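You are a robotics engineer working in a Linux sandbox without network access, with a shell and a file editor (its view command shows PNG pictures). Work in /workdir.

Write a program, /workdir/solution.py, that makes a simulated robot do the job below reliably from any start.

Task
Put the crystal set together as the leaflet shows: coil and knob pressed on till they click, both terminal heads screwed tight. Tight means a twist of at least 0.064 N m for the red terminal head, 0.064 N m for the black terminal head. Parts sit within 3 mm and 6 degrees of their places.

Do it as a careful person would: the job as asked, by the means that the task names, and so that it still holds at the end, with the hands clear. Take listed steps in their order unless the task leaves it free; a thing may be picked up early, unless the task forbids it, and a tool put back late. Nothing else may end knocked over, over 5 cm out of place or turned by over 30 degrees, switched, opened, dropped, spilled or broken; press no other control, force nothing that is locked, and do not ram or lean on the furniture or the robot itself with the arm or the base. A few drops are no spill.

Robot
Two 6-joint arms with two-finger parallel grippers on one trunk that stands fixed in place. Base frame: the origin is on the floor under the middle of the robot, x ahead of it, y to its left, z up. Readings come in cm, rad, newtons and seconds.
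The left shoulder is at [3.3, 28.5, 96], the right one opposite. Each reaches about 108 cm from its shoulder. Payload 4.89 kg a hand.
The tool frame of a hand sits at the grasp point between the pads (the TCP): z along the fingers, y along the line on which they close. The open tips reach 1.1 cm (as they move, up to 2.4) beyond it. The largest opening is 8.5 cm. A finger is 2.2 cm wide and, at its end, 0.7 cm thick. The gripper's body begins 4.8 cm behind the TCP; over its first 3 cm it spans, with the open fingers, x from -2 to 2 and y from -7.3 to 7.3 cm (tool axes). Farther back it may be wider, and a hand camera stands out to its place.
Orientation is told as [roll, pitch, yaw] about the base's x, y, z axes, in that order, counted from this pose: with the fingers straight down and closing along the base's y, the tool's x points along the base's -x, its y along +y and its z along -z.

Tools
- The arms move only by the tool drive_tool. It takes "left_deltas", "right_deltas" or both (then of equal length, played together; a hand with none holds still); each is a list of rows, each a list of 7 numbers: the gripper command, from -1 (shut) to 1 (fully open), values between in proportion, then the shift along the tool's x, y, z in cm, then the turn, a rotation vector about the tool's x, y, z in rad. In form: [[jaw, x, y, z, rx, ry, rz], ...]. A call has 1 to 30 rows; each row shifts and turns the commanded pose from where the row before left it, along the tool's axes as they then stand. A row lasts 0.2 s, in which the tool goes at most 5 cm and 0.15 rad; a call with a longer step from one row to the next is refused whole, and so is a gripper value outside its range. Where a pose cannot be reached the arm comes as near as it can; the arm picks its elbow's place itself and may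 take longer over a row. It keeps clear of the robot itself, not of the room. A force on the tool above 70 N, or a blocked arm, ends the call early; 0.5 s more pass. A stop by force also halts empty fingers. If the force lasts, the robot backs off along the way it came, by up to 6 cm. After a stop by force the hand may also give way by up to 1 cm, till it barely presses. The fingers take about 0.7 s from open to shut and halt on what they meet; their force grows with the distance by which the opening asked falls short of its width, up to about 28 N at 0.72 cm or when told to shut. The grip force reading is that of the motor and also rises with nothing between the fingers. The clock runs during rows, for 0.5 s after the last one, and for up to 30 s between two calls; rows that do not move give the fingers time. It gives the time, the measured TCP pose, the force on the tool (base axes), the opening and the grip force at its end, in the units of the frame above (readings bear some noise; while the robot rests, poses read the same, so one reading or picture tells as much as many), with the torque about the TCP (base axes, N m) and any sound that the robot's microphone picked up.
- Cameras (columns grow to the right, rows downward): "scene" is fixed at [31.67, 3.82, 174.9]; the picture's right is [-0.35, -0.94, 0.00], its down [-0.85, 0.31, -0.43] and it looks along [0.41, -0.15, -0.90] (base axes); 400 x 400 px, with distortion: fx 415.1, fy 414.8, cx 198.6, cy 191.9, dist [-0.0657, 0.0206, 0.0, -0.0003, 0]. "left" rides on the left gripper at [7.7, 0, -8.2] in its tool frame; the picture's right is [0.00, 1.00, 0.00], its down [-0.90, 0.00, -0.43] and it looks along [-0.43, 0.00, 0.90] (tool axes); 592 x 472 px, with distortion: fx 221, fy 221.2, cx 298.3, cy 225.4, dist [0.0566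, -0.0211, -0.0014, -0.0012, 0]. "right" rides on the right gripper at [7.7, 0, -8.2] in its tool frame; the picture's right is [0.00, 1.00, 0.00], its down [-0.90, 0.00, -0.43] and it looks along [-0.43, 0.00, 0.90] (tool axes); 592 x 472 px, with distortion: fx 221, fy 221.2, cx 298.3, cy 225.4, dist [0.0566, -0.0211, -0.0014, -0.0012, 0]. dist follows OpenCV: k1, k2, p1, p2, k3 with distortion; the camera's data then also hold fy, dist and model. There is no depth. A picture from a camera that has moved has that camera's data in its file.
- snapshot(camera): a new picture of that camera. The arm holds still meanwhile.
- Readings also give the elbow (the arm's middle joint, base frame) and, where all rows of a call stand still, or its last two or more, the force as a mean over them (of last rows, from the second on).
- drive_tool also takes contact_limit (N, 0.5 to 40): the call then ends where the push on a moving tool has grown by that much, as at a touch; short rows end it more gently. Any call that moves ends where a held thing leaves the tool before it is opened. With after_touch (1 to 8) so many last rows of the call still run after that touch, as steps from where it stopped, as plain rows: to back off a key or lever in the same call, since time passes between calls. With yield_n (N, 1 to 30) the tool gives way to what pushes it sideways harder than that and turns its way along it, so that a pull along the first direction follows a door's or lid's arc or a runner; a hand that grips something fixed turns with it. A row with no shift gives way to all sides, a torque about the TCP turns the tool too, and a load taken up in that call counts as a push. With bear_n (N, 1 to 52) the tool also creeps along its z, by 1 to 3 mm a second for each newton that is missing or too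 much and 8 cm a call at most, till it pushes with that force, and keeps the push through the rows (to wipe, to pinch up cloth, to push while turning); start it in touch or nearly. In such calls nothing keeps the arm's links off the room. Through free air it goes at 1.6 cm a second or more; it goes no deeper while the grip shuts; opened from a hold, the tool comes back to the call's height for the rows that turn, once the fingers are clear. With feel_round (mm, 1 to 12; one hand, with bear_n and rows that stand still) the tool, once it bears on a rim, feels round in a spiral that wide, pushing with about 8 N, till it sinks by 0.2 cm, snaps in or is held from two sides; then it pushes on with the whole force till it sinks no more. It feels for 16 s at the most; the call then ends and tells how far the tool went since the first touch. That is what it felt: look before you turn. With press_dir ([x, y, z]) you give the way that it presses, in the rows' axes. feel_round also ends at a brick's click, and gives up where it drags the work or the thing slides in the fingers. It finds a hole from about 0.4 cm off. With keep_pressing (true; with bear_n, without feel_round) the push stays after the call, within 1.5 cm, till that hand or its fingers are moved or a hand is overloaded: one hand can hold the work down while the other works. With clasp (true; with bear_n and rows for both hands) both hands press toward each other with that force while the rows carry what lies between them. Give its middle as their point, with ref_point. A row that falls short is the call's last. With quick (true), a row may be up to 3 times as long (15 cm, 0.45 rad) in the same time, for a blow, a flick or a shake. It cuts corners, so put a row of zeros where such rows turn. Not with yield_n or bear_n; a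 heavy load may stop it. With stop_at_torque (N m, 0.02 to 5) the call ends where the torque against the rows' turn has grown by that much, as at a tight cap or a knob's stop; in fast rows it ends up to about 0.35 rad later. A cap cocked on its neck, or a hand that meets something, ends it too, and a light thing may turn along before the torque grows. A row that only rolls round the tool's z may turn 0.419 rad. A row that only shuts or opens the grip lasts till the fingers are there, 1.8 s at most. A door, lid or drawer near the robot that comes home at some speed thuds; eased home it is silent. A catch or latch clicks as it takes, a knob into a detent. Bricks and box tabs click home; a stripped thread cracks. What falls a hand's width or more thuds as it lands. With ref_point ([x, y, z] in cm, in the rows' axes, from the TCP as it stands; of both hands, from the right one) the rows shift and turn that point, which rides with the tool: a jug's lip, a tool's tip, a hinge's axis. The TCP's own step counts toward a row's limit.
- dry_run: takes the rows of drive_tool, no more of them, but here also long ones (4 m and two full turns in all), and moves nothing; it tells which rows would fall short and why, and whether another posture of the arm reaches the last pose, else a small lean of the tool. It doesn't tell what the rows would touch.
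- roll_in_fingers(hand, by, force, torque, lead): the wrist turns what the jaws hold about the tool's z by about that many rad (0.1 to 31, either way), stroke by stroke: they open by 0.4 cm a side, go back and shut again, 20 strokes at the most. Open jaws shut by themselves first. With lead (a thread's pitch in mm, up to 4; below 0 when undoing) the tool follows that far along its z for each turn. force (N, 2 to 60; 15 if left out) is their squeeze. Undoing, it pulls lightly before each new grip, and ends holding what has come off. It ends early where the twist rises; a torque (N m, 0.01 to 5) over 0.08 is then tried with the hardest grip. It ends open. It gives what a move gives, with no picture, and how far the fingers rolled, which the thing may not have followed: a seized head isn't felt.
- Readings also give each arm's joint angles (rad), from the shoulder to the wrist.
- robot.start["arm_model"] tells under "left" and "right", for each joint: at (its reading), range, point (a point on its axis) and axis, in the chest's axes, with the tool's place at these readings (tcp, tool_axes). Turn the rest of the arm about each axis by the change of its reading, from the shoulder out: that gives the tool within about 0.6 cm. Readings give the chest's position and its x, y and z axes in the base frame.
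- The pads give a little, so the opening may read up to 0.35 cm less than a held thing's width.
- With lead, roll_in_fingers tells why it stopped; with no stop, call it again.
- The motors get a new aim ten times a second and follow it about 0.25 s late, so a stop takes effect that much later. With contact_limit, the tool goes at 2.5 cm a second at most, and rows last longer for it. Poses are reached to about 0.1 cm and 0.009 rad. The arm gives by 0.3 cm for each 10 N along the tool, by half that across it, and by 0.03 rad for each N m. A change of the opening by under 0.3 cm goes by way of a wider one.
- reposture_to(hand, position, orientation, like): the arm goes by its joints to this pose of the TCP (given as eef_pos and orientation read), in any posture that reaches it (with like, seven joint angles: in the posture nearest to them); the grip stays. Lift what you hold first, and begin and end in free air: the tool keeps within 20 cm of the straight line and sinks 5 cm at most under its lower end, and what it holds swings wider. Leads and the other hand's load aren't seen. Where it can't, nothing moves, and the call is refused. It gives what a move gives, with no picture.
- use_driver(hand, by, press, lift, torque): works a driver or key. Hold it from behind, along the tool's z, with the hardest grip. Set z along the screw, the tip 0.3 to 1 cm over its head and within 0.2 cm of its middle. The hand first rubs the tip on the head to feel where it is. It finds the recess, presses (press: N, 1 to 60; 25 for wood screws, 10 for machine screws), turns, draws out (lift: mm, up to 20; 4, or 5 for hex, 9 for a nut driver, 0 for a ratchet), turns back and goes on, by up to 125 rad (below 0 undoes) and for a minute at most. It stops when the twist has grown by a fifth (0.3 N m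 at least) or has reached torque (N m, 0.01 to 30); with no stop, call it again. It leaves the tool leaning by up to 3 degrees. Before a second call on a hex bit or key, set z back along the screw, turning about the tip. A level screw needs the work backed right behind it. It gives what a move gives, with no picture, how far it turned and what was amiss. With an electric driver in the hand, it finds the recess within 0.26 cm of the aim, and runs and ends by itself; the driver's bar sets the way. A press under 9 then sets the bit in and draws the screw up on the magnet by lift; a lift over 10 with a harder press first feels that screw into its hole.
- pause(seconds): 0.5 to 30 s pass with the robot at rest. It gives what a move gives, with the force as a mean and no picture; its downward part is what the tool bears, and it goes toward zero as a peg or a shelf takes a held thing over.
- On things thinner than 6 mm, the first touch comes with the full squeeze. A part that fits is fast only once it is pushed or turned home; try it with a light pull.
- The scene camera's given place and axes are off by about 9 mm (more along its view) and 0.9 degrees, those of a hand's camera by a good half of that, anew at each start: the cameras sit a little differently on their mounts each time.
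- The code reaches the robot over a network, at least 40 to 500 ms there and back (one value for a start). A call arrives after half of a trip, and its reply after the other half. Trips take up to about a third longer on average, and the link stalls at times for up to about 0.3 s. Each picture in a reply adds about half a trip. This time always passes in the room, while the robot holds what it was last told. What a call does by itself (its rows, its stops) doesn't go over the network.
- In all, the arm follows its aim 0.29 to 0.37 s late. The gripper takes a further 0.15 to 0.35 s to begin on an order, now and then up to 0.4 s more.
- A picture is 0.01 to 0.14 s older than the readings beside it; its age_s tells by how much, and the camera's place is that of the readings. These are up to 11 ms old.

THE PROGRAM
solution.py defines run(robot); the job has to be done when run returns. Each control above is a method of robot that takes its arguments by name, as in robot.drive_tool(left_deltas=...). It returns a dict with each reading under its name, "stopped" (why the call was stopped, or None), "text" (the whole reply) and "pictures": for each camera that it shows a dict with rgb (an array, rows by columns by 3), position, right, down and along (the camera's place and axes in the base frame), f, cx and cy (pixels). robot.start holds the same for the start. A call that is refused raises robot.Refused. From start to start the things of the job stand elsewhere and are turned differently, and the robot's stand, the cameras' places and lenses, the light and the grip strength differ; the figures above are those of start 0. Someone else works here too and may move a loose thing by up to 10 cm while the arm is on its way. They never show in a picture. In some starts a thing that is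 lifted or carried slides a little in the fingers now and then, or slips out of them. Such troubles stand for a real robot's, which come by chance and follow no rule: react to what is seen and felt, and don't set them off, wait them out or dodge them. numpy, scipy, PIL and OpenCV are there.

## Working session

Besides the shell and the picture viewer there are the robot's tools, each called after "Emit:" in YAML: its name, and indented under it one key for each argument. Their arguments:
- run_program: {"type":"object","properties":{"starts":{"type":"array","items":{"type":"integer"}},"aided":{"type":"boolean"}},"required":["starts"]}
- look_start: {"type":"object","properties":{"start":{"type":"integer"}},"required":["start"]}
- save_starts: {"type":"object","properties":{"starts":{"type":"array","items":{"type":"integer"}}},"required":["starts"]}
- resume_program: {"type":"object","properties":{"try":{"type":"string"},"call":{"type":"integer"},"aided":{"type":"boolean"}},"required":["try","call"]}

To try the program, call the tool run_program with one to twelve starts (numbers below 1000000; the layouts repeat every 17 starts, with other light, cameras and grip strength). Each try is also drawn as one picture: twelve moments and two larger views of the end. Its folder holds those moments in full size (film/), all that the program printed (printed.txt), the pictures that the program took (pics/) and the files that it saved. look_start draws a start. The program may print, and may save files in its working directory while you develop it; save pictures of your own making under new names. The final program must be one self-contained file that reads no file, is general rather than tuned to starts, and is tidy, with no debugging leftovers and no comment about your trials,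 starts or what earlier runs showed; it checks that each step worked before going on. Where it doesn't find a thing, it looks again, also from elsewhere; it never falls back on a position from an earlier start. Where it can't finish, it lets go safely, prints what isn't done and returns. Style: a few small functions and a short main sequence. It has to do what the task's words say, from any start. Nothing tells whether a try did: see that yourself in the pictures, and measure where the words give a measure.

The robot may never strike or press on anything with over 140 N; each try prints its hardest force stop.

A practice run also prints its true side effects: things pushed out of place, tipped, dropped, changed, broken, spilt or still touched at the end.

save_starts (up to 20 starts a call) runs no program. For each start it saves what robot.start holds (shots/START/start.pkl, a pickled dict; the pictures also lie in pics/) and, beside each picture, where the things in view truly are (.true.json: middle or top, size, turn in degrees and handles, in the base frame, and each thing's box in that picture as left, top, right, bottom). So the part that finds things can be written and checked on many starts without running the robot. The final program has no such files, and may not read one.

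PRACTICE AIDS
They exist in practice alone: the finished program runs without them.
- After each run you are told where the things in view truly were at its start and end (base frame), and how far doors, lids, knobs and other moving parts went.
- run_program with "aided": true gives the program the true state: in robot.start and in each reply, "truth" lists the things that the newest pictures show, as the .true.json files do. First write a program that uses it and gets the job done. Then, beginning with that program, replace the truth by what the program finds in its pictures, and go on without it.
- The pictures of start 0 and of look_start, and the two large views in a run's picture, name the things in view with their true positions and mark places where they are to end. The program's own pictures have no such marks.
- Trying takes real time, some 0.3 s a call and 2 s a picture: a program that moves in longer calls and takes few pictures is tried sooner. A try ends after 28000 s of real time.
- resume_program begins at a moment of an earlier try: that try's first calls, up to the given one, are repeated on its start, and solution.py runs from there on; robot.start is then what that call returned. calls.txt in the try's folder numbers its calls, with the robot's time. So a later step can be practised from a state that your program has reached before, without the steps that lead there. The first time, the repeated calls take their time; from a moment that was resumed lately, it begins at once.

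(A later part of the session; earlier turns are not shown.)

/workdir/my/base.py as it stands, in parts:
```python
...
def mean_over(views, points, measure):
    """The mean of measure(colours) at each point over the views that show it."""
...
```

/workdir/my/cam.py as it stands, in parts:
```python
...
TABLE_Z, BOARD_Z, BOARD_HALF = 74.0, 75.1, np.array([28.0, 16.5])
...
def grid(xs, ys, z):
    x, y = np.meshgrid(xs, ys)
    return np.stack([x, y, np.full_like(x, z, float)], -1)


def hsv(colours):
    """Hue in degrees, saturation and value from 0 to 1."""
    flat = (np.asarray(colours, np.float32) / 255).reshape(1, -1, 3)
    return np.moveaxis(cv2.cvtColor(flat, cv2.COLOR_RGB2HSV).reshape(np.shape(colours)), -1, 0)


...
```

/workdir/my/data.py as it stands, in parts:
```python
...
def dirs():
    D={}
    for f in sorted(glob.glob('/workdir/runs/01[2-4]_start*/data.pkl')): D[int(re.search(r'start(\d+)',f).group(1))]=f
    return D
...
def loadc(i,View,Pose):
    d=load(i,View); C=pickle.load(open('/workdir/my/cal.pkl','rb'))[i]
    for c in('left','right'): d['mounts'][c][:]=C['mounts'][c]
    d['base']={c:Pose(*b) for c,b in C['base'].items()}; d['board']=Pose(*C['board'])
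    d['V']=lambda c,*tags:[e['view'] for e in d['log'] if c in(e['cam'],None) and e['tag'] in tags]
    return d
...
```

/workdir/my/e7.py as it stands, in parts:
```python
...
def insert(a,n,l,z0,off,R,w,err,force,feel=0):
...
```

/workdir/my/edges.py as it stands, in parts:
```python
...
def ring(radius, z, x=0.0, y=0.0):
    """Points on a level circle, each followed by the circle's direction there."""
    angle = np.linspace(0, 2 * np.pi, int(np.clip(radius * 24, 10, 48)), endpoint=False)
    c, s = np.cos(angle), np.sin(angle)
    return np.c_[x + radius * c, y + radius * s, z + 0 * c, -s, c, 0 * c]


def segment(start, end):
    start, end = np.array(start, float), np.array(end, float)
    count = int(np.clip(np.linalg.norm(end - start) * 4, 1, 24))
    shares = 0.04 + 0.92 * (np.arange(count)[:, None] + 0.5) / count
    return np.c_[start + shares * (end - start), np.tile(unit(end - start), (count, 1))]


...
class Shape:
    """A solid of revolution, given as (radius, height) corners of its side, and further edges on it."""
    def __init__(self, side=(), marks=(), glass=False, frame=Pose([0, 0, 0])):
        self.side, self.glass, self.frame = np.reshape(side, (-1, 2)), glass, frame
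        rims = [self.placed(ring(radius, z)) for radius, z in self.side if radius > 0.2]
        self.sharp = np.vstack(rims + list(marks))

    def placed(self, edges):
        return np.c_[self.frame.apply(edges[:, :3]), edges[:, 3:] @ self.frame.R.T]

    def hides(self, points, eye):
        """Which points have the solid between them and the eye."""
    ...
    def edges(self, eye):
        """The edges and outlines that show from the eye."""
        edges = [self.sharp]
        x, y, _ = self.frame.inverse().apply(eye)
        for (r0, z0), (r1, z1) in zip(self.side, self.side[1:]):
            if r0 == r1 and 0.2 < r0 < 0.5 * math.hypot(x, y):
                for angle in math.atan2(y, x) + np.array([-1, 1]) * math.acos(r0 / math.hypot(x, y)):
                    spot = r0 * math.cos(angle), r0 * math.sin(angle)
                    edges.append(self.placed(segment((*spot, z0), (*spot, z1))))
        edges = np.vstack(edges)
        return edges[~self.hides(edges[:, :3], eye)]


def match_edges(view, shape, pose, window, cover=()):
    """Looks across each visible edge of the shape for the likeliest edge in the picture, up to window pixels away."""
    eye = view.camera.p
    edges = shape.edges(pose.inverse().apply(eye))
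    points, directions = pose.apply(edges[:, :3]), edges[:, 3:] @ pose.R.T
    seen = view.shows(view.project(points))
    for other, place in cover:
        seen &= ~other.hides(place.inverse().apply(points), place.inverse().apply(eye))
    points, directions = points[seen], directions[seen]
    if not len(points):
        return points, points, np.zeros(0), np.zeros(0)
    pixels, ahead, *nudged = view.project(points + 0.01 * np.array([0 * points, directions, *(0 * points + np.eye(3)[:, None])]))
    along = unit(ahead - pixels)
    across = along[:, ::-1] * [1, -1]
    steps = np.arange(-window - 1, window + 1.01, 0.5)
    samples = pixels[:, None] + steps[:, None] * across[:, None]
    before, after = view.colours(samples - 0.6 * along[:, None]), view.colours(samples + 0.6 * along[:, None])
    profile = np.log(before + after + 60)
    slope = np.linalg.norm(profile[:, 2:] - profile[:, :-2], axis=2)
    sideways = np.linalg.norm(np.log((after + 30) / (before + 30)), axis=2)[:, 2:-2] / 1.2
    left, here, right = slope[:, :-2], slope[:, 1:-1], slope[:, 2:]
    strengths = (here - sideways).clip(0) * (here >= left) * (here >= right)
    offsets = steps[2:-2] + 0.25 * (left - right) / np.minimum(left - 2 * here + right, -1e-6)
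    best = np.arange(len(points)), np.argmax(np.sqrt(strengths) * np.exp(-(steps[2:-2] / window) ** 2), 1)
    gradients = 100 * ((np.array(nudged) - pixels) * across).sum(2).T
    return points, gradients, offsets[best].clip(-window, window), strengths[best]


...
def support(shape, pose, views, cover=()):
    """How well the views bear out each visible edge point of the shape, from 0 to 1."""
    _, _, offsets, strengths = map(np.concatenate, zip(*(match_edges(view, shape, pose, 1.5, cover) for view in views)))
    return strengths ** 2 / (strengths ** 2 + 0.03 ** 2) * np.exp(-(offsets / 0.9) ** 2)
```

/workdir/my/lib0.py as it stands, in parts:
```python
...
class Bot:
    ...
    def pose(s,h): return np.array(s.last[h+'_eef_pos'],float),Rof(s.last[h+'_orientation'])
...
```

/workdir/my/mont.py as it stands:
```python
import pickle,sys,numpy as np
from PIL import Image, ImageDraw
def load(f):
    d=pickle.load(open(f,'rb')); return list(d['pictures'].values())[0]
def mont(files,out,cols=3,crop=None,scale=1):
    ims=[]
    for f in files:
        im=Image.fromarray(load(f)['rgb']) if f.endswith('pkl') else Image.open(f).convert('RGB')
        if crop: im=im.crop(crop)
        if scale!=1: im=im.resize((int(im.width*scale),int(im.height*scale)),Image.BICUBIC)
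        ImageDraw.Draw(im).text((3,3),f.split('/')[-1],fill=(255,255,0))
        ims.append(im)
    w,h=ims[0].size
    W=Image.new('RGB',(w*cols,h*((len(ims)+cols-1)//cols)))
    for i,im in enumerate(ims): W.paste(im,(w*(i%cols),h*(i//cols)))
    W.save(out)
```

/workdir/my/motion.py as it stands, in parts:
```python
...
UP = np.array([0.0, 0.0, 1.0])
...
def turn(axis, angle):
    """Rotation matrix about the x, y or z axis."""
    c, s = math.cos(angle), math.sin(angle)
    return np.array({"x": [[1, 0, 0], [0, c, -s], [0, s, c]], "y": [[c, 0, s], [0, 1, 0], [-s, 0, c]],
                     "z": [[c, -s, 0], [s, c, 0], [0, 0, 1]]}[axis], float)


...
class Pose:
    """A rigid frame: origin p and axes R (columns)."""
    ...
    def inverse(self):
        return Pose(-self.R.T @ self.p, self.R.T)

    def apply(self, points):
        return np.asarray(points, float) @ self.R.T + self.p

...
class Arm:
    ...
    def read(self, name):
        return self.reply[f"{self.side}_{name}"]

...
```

View /workdir/my/v.png

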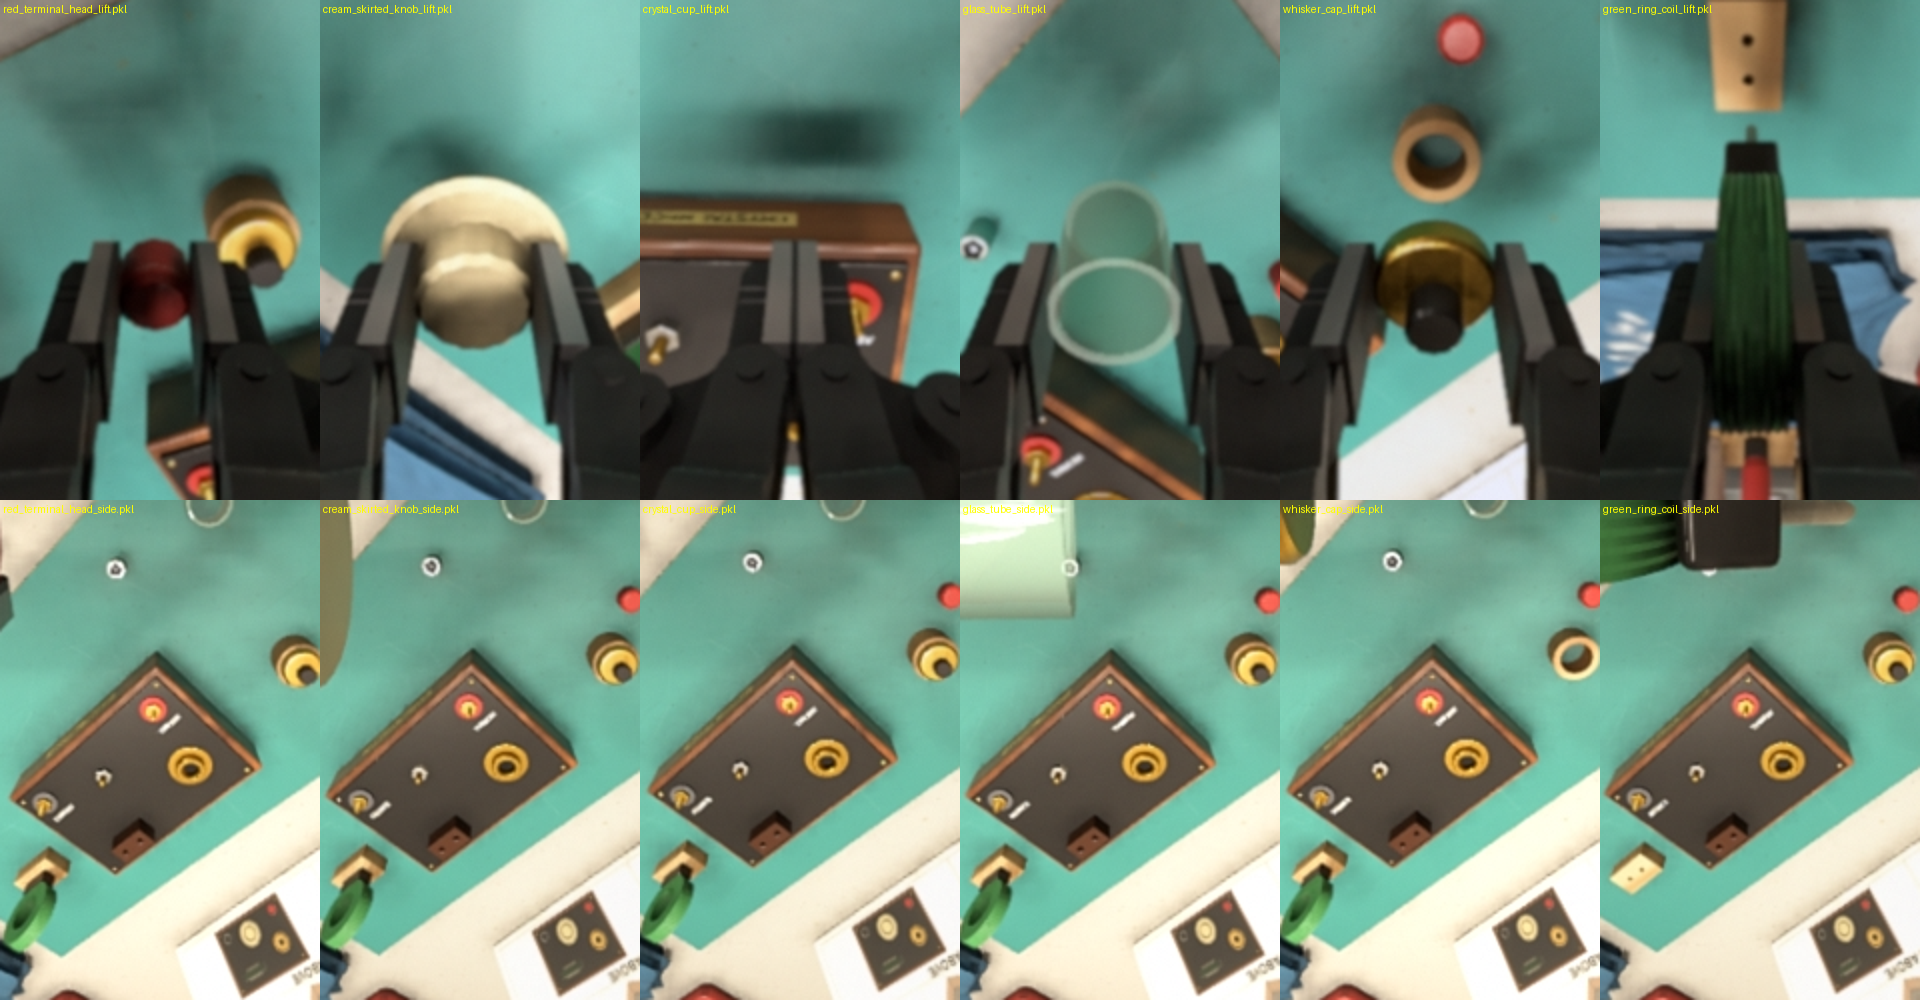

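```bash
cd /workdir && python3 -c "
import sys; sys.path.insert(0,'my')
from mont import *
mont([f'runs/006_start8/{n}_side.pkl' for n in ['red_terminal_head','cream_skirted_knob','whisker_cap','green_ring_coil']],'my/v.png',4,(0,0,400,260),1)"
```

```text
(no output)
```

View /workdir/my/v.png

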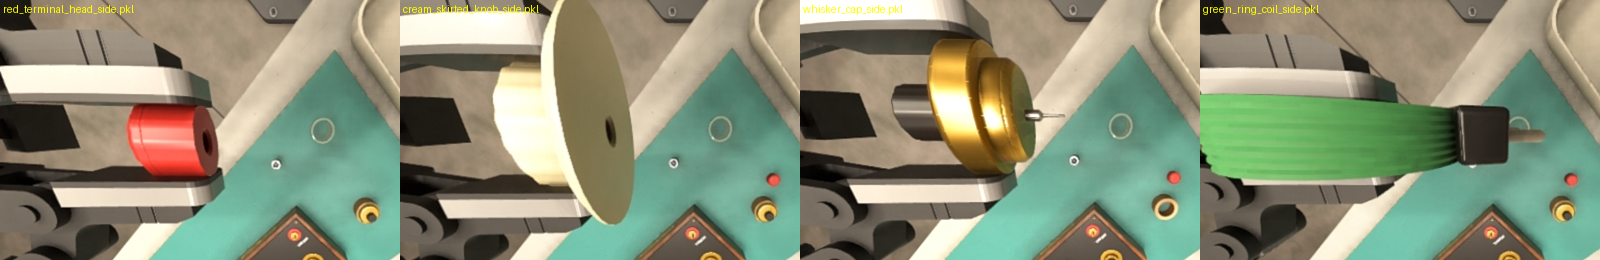

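```bash
cd /workdir && cat > my/parts.py <<'E'


def tint(hue_from, hue_to, saturations=(0, 1), values=(0, 1)):
    """A test for colours within these ranges of hue, saturation and value."""
    def test(colours):
        hue, saturation, value = hsv(colours)
        return (((hue - hue_from) % 360 <= hue_to - hue_from) & (saturation >= saturations[0]) & (saturation <= saturations[1])
                & (value >= values[0]) & (value <= values[1]))
    return test


@dataclass(eq=False)
class Part:
    name: str
    shape: Shape
    height: float
    radius: float
    rim: tuple                  # radius and height of the circle by which it is sought
    colour: object              # test for the colour that it shows around its rim
    holder_z: float = None      # height of its foot in its holder, if it cannot stand


HEAD_SHAPE = Shape([(0.92, 0), (0.92, 1.42), (0.72, 1.63)], [ring(0.3, 0)])
COIL_FRAME = Pose([0, 0, 5.82], turn("x", np.pi / 2))
COIL_SHAPE = Shape([(2.98, -0.68), (2.98, 0.68)], [ring(1.68, -0.68), ring(1.68, 0.68)], frame=COIL_FRAME)
RED_HEAD = Part("red terminal head", HEAD_SHAPE, 1.6, 0.95, (0.9, 1.4), tint(-20, 18, (0.25, 1)))
BLACK_HEAD = Part("black terminal head", HEAD_SHAPE, 1.6, 0.95, (0.9, 1.4), tint(0, 360, (0, 0.4), (0, 0.45)))
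KNOB = Part("cream skirted knob", Shape([(2.6, 0), (2.6, 0.15), (1.5, 0.47), (1.5, 1.9)]), 2.0, 2.6, (2.6, 0.15), tint(25, 80, (0.03, 0.6), (0.3, 1)))
CUP = Part("crystal cup", Shape([(0.68, 0), (0.68, 2.0), (0.39, 2.05), (0.1, 2.35)]), 2.35, 0.7, (0.68, 2.0), tint(0, 360, (0, 0.35)))
TUBE = Part("glass tube", Shape([(1.55, 0), (1.55, 4.03)], [ring(1.3, 4.03)], glass=True), 4.0, 1.55, (1.55, 4.03), tint(20, 230, (0, 0.7), (0.15, 1)))
CAP = Part("whisker cap", Shape([(0.05, 0), (0.05, 1.1), (1.2, 1.1), (1.2, 1.8), (1.6, 1.8), (1.6, 2.55), (0.65, 2.7), (0.65, 4.15)]),
           4.2, 1.6, (1.6, 2.5), tint(20, 60, (0.4, 1)), 75.9)
COIL = Part("green ring coil", COIL_SHAPE, 8.8, 3.0, (2.0, 6.5), tint(85, 140, (0.35, 1)), 75.4)
PARTS = [RED_HEAD, BLACK_HEAD, KNOB, CUP, TUBE, CAP, COIL]
CELL = 0.15


def roundness(picture, radius):
    """For each cell of a picture from above: how much of a circle round it is an edge."""
    picture = np.log(picture + 30)
    dx, dy = (cv2.Sobel(picture, cv2.CV_32F, *order) / 8 for order in ((1, 0), (0, 1)))
    xx, xy, yy = (dx * dx).sum(2), (dx * dy).sum(2), (dy * dy).sum(2)
    total = 0.0
    for angle in np.arange(8) * np.pi / 8:
        energy = ((xx - yy) * math.cos(2 * angle) + 2 * xy * math.sin(2 * angle)).clip(0)
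        edge = cv2.dilate(energy / (energy + 0.03 ** 2), np.ones((2, 2)))
        shift = np.round(radius / CELL * np.array([math.sin(angle), math.cos(angle)])).astype(int)
        total = total + np.roll(edge, shift, (0, 1)) + np.roll(edge, -shift, (0, 1))
    return total / 16


def likely_spots(part, views, board, count):
    """The places on and before the board that look most like the part, best first."""
    local = grid(np.arange(-33, 33, CELL), np.arange(-25, 21, CELL), 0)
    on_board = (abs(local[..., :2]) < BOARD_HALF).all(-1)
    radius, height = part.rim
    heat = np.zeros(on_board.shape)
    for floor, region in ((part.holder_z or BOARD_Z, on_board), (TABLE_Z, ~on_board)):
        def measure(picture):
            share = cv2.blur(part.colour(picture).astype(np.float32), (int(1.4 * radius / CELL),) * 2)
            return share if part is COIL else share * roundness(picture, radius)
        heat += region * mean_over(views, board.apply(local) + UP * (floor + height), measure)
    heat = cv2.GaussianBlur(heat, (0, 0), 1)
    peaks = np.flatnonzero(heat == ndimage.maximum_filter(heat, 15))
    peaks = peaks[np.argsort(-heat.flat[peaks])][:count]
    return board.apply(local.reshape(-1, 3)[peaks]), heat.flat[peaks], heat
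E
python3 - <<'E'
s=open('/workdir/my/edges.py').read()
s=s.replace('''        rims = [self.placed(ring(radius, z)) for radius, z in self.side if radius > 0.2]
        self.sharp = np.vstack(rims + list(marks))''','''        rims = [ring(radius, z) for radius, z in self.side if radius > 0.2]
        self.sharp = np.vstack(rims + list(marks))''')
s=s.replace('''    def placed(self, edges):
        return np.c_[self.frame.apply(edges[:, :3]), edges[:, 3:] @ self.frame.R.T]

''','')
s=s.replace("self.placed(segment((*spot, z0), (*spot, z1)))","segment((*spot, z0), (*spot, z1))")
s=s.replace('''        edges = np.vstack(edges)
        return edges[~self.hides(edges[:, :3], eye)]''','''        edges = np.vstack(edges)
        points, directions = self.frame.apply(edges[:, :3]), edges[:, 3:] @ self.frame.R.T
        seen = ~self.hides(points, eye)
        return points[seen], directions[seen]''')
s=s.replace('''    edges = shape.edges(pose.inverse().apply(eye))
    points, directions = pose.apply(edges[:, :3]), edges[:, 3:] @ pose.R.T''','''    points, directions = shape.edges(pose.inverse().apply(eye))
    points, directions = pose.apply(points), directions @ pose.R.T''')
open('/workdir/my/edges.py','w').write(s)
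E
cat > /tmp/t.py <<'E'
import sys; sys.path.insert(0,'my')
for f in 'motion cam edges base parts'.split(): exec(open(f'my/{f}.py').read())
from data import *
for i in dirs():
    d=loadc(i,View,Pose); V=d['V']('right','survey','base'); t0=time.time(); s=str(i)
    for p in PARTS:
        S,h,H=likely_spots(p,V,d['board'],12); T=d['truth'][p.name]
        loc=d['base']['right'].inverse().apply(S); keep=(abs(loc[:,0])>9.5)|(abs(loc[:,1])>6.8); S=S[keep]; h=h[keep]
        e=np.linalg.norm(S[:,:2]-T['centre'][:2],axis=1); k=np.flatnonzero(e<1.5)
        k=k[0] if len(k) else -1
        s+=f' | {k} {e[k]:.1f} {h[k]:.2f}/{np.delete(h,k).max():.2f}'
    print(s,round(time.time()-t0,1),flush=True)
E
python3 /tmp/t.py
```

```text
34 | 0 0.2 0.96/0.00 | 0 0.2 0.83/0.69 | 0 0.2 0.80/0.52 | 0 0.2 0.96/0.88 | 0 0.3 0.90/0.78 | 0 0.3 0.65/0.45 | 1 1.4 0.73/0.73 4.8
35 | 0 0.2 0.97/0.18 | 0 0.2 0.73/0.68 | 0 0.3 0.68/0.51 | 0 0.0 0.92/0.78 | 0 0.3 0.78/0.73 | 0 0.3 0.81/0.44 | -1 30.1 0.00/0.83 5.5
36 | 0 0.1 0.96/0.10 | 0 0.1 0.64/0.59 | 0 0.3 0.79/0.51 | 0 0.2 0.92/0.71 | 0 0.2 0.90/0.65 | 0 0.1 0.78/0.21 | 0 1.4 0.76/0.75 5.6
37 | 0 0.1 0.92/0.18 | 0 0.2 0.96/0.68 | 0 0.0 0.79/0.55 | 0 0.1 0.93/0.92 | 0 0.1 0.93/0.76 | 0 0.3 0.85/0.44 | 0 1.4 0.82/0.79 5.2
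38 | 0 0.2 0.96/0.14 | 0 0.3 0.70/0.63 | 0 0.1 0.90/0.52 | 0 0.1 0.96/0.88 | 0 0.1 0.85/0.76 | 0 0.3 0.74/0.37 | 1 1.4 0.71/0.72 5.4
39 | 0 0.2 0.96/0.21 | 0 0.2 0.77/0.54 | 0 0.2 0.84/0.50 | 0 0.2 0.94/0.76 | 1 0.1 0.79/0.80 | 0 0.3 0.78/0.31 | -1 29.1 0.00/0.77 5.9
40 | 0 0.1 0.96/0.19 | 0 0.1 0.97/0.61 | 0 0.1 0.92/0.53 | 0 0.1 0.94/0.90 | 0 0.2 0.89/0.73 | 0 0.2 0.84/0.41 | 1 1.4 0.77/0.77 5.0
41 | 0 0.2 0.96/0.25 | 0 0.1 0.94/0.53 | 0 0.2 0.66/0.55 | 0 0.1 0.91/0.68 | 0 0.2 0.87/0.76 | 0 0.3 0.80/0.29 | -1 19.5 0.00/0.80 6.1
42 | 0 0.1 0.97/0.00 | 0 0.0 0.80/0.78 | 0 0.2 0.84/0.54 | 0 0.0 0.97/0.86 | 0 0.1 0.94/0.71 | 0 0.2 0.82/0.47 | -1 19.6 0.00/0.77 5.9
43 | 0 0.0 0.96/0.00 | 0 0.1 0.79/0.77 | 0 0.2 0.73/0.53 | 0 0.3 0.76/0.75 | 0 0.1 0.84/0.75 | 0 0.2 0.73/0.46 | 0 1.4 0.76/0.74 6.2
44 | 0 0.2 0.98/0.08 | 0 0.2 0.95/0.73 | 0 0.6 0.60/0.56 | 0 0.2 0.95/0.94 | 0 0.1 0.89/0.66 | 0 0.1 0.82/0.48 | 1 1.2 0.69/0.71 6.2
45 | 0 0.1 0.97/0.14 | 0 0.1 0.79/0.73 | 0 0.4 0.66/0.47 | 0 0.1 0.94/0.79 | 0 0.1 0.94/0.70 | 0 0.3 0.74/0.47 | 1 1.4 0.75/0.75 6.1
46 | 0 0.2 0.94/0.02 | 0 0.1 0.93/0.62 | 0 0.1 0.85/0.50 | 0 0.1 0.92/0.83 | 0 0.2 0.88/0.75 | 0 0.2 0.75/0.45 | 0 1.5 0.79/0.77 6.6
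49 | 0 0.3 0.86/0.19 | 0 0.1 0.96/0.49 | 0 0.5 0.70/0.56 | 0 0.3 0.95/0.65 | 0 0.1 0.91/0.74 | 0 0.4 0.75/0.38 | 1 1.4 0.82/0.85 6.6
47 | 0 0.0 0.97/0.13 | 0 0.2 0.65/0.49 | 0 0.3 0.87/0.53 | 0 0.1 0.95/0.88 | 0 0.2 0.93/0.78 | 0 0.3 0.81/0.42 | 0 1.4 0.77/0.76 5.4
48 | 0 0.2 0.95/0.19 | 0 0.2 0.92/0.52 | 0 0.1 0.68/0.47 | 0 0.1 0.96/0.80 | 0 0.4 0.88/0.77 | 0 0.3 0.83/0.41 | 1 1.4 0.72/0.80 5.3
50 | 0 0.2 0.96/0.01 | 0 0.2 0.89/0.70 | 0 0.3 0.93/0.56 | 0 0.0 0.97/0.80 | 0 0.1 0.86/0.67 | 0 0.2 0.73/0.32 | 1 1.2 0.79/0.81 5.4
```

```bash
cd /workdir && sed -i 's/8.8, 3.0, (2.0, 6.5)/8.8, 3.0, (4.5, 6.0)/' my/parts.py && cat > /tmp/t.py <<'E'
import sys; sys.path.insert(0,'my')
for f in 'motion cam edges base parts'.split(): exec(open(f'my/{f}.py').read())
from data import *
def resting(part,spot,floor,R):
    low=min(z*R[2,2]-r*math.hypot(*R[:2,2]) for r,z in part.shape.side)
    c=R[:,2]*part.height/2
    return Pose([spot[0]-c[0],spot[1]-c[1],floor-low],R)
FREE=np.array([.5,.5,.3,.3,.3,.3])
rng=np.random.default_rng(0)
for i in dirs():
    d=loadc(i,View,Pose); t0=time.time(); s=str(i)
    for p in PARTS[:5]:
        T=d['truth'][p.name]; V=d['V'](None,p.name); spot=T['centre']+rng.normal(0,.15,3)
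        c=np.array(T['centre']); edge=(abs(d['board'].inverse().apply(c)[:2])-BOARD_HALF).max()
        floors=[f for f,ok in((BOARD_Z,edge<.5),(TABLE_Z,edge>0)) if ok]
        sc=lambda q:support(p.shape,q,V).mean()
        up=max((fit(p.shape,resting(p,spot,f,np.eye(3)),V,SLIDING,[6,4,2,1.5]) for f in floors),key=sc)
        fl=max((fit(p.shape,resting(p,spot,f,turn('x',np.pi)),V,SLIDING,[6,4,2,1.5]) for f in floors),key=sc)
        H=[fit(p.shape,resting(p,spot,floors[-1] if edge>-.5 else BOARD_Z,turn('z',a)@turn('y',t)),V,FREE,[6,4,3]) for t in(.35,.8,np.pi/2) for a in np.arange(8)*np.pi/4]
        H=[fit(p.shape,q,V,FREE,[3,2,1.5]) for q in sorted(H,key=sc)[-4:]]
        b=max(H,key=sc)
        s+=f' | {sc(up):.2f} {sc(fl):.2f} {sc(b):.2f}@{math.degrees(b.tilt):.0f}'
        if T['tilt']: s+=f" **{T['tilt']} {np.round(b.apply([0,0,p.height/2])-c,2)} {[(round(sc(q),2),round(math.degrees(q.tilt)),round(math.degrees(math.atan2(*q.R[1::-1,2])))) for q in H]}"
        elif np.abs(up.p-c)[:2].max()>.17: s+=f' ERR{(up.p-c)[:2].round(2)}'
    print(s,round(time.time()-t0,1),flush=True)
E
python3 /tmp/t.py
```

```text
34 | 0.69 0.54 0.70@2 | 0.79 0.65 0.82@2 | 0.74 0.19 0.74@1 | 0.79 0.65 0.66@15 | 0.65 0.53 0.48@97 2.7
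35 | 0.85 0.70 0.86@1 | 0.83 0.67 0.83@1 | 0.70 0.37 0.57@7 | 0.82 0.70 0.83@1 | 0.70 0.66 0.60@4 2.9
36 | 0.77 0.72 0.86@1 | 0.22 0.17 0.26@55 | 0.66 0.34 0.70@1 | 0.78 0.71 0.64@17 | 0.68 0.58 0.50@16 2.5
37 | 0.76 0.71 0.81@1 | 0.66 0.62 0.69@2 | 0.70 0.33 0.70@1 | 0.70 0.65 0.66@13 | 0.63 0.52 0.57@5 2.4
38 | 0.78 0.67 0.79@1 | 0.55 0.47 0.70@3 | 0.74 0.28 0.71@2 | 0.74 0.58 0.66@11 | 0.71 0.64 0.56@5 2.2
39 | 0.65 0.67 0.71@1 | 0.31 0.33 0.53@91 **90 [0.01 0.06 0.01] [(np.float64(0.42), 88, -41), (np.float64(0.44), 52, -50), (np.float64(0.47), 97, 140), (np.float64(0.53), 91, -131)] | 0.73 0.27 0.74@1 | 0.78 0.64 0.66@11 | 0.61 0.53 0.49@17 2.3
40 | 0.77 0.72 0.79@1 | 0.75 0.68 0.76@1 | 0.73 0.33 0.64@7 | 0.71 0.64 0.71@15 | 0.67 0.58 0.56@6 2.5
41 | 0.82 0.66 0.82@1 | 0.72 0.62 0.79@3 | 0.68 0.40 0.62@4 | 0.77 0.63 0.69@13 | 0.65 0.56 0.56@6 2.1
42 | 0.67 0.58 0.71@5 | 0.71 0.63 0.74@1 | 0.75 0.17 0.76@1 | 0.77 0.62 0.77@1 | 0.59 0.49 0.47@6 2.2
43 | 0.69 0.56 0.70@1 | 0.74 0.55 0.76@0 | 0.74 0.39 0.72@1 | 0.26 0.26 0.58@36 **41 [-0.02  0.06 -0.02] [(np.float64(0.38), 26, 57), (np.float64(0.47), 26, 27), (np.float64(0.58), 36, 38), (np.float64(0.55), 43, 40)] | 0.68 0.58 0.58@4 2.1
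44 | 0.83 0.68 0.86@1 | 0.82 0.67 0.85@2 | 0.38 0.43 0.69@17 **16 [ 0.05 -0.08 -0.09] [(np.float64(0.55), 12, -146), (np.float64(0.69), 17, 178), (np.float64(0.69), 17, -180), (np.float64(0.69), 17, 178)] | 0.77 0.62 0.62@10 | 0.69 0.60 0.45@12 2.1
45 | 0.76 0.73 0.78@0 | 0.88 0.73 0.87@0 | 0.46 0.18 0.27@24 | 0.74 0.64 0.66@10 | 0.72 0.67 0.53@7 2.5
46 | 0.48 0.67 0.57@5 **180 [-0.04 -0.09  0.3 ] [(np.float64(0.54), 5, -111), (np.float64(0.56), 4, -158), (np.float64(0.57), 5, -148), (np.float64(0.57), 4, -148)] | 0.78 0.60 0.82@2 | 0.69 0.27 0.70@2 | 0.71 0.55 0.55@11 | 0.66 0.59 0.51@19 2.6
49 | 0.84 0.70 0.87@1 | 0.81 0.70 0.84@1 | 0.28 0.50 0.66@25 **17 [ 0.03  0.06 -0.18] [(np.float64(0.45), 34, -129), (np.float64(0.66), 25, -128), (np.float64(0.64), 26, -136), (np.float64(0.66), 25, -131)] | 0.77 0.60 0.63@11 | 0.66 0.57 0.49@8 2.5
47 | 0.76 0.55 0.81@4 | 0.82 0.72 0.84@1 | 0.78 0.30 0.78@1 | 0.78 0.42 0.64@14 | 0.71 0.64 0.59@5 2.2
48 | 0.84 0.71 0.91@2 | 0.76 0.68 0.79@0 | 0.71 0.24 0.45@13 | 0.75 0.66 0.65@15 | 0.68 0.58 0.48@8 2.3
50 | 0.63 0.66 0.70@1 | 0.66 0.48 0.67@2 | 0.78 0.16 0.24@18 | 0.78 0.58 0.78@15 | 0.63 0.56 0.53@4 2.3
```

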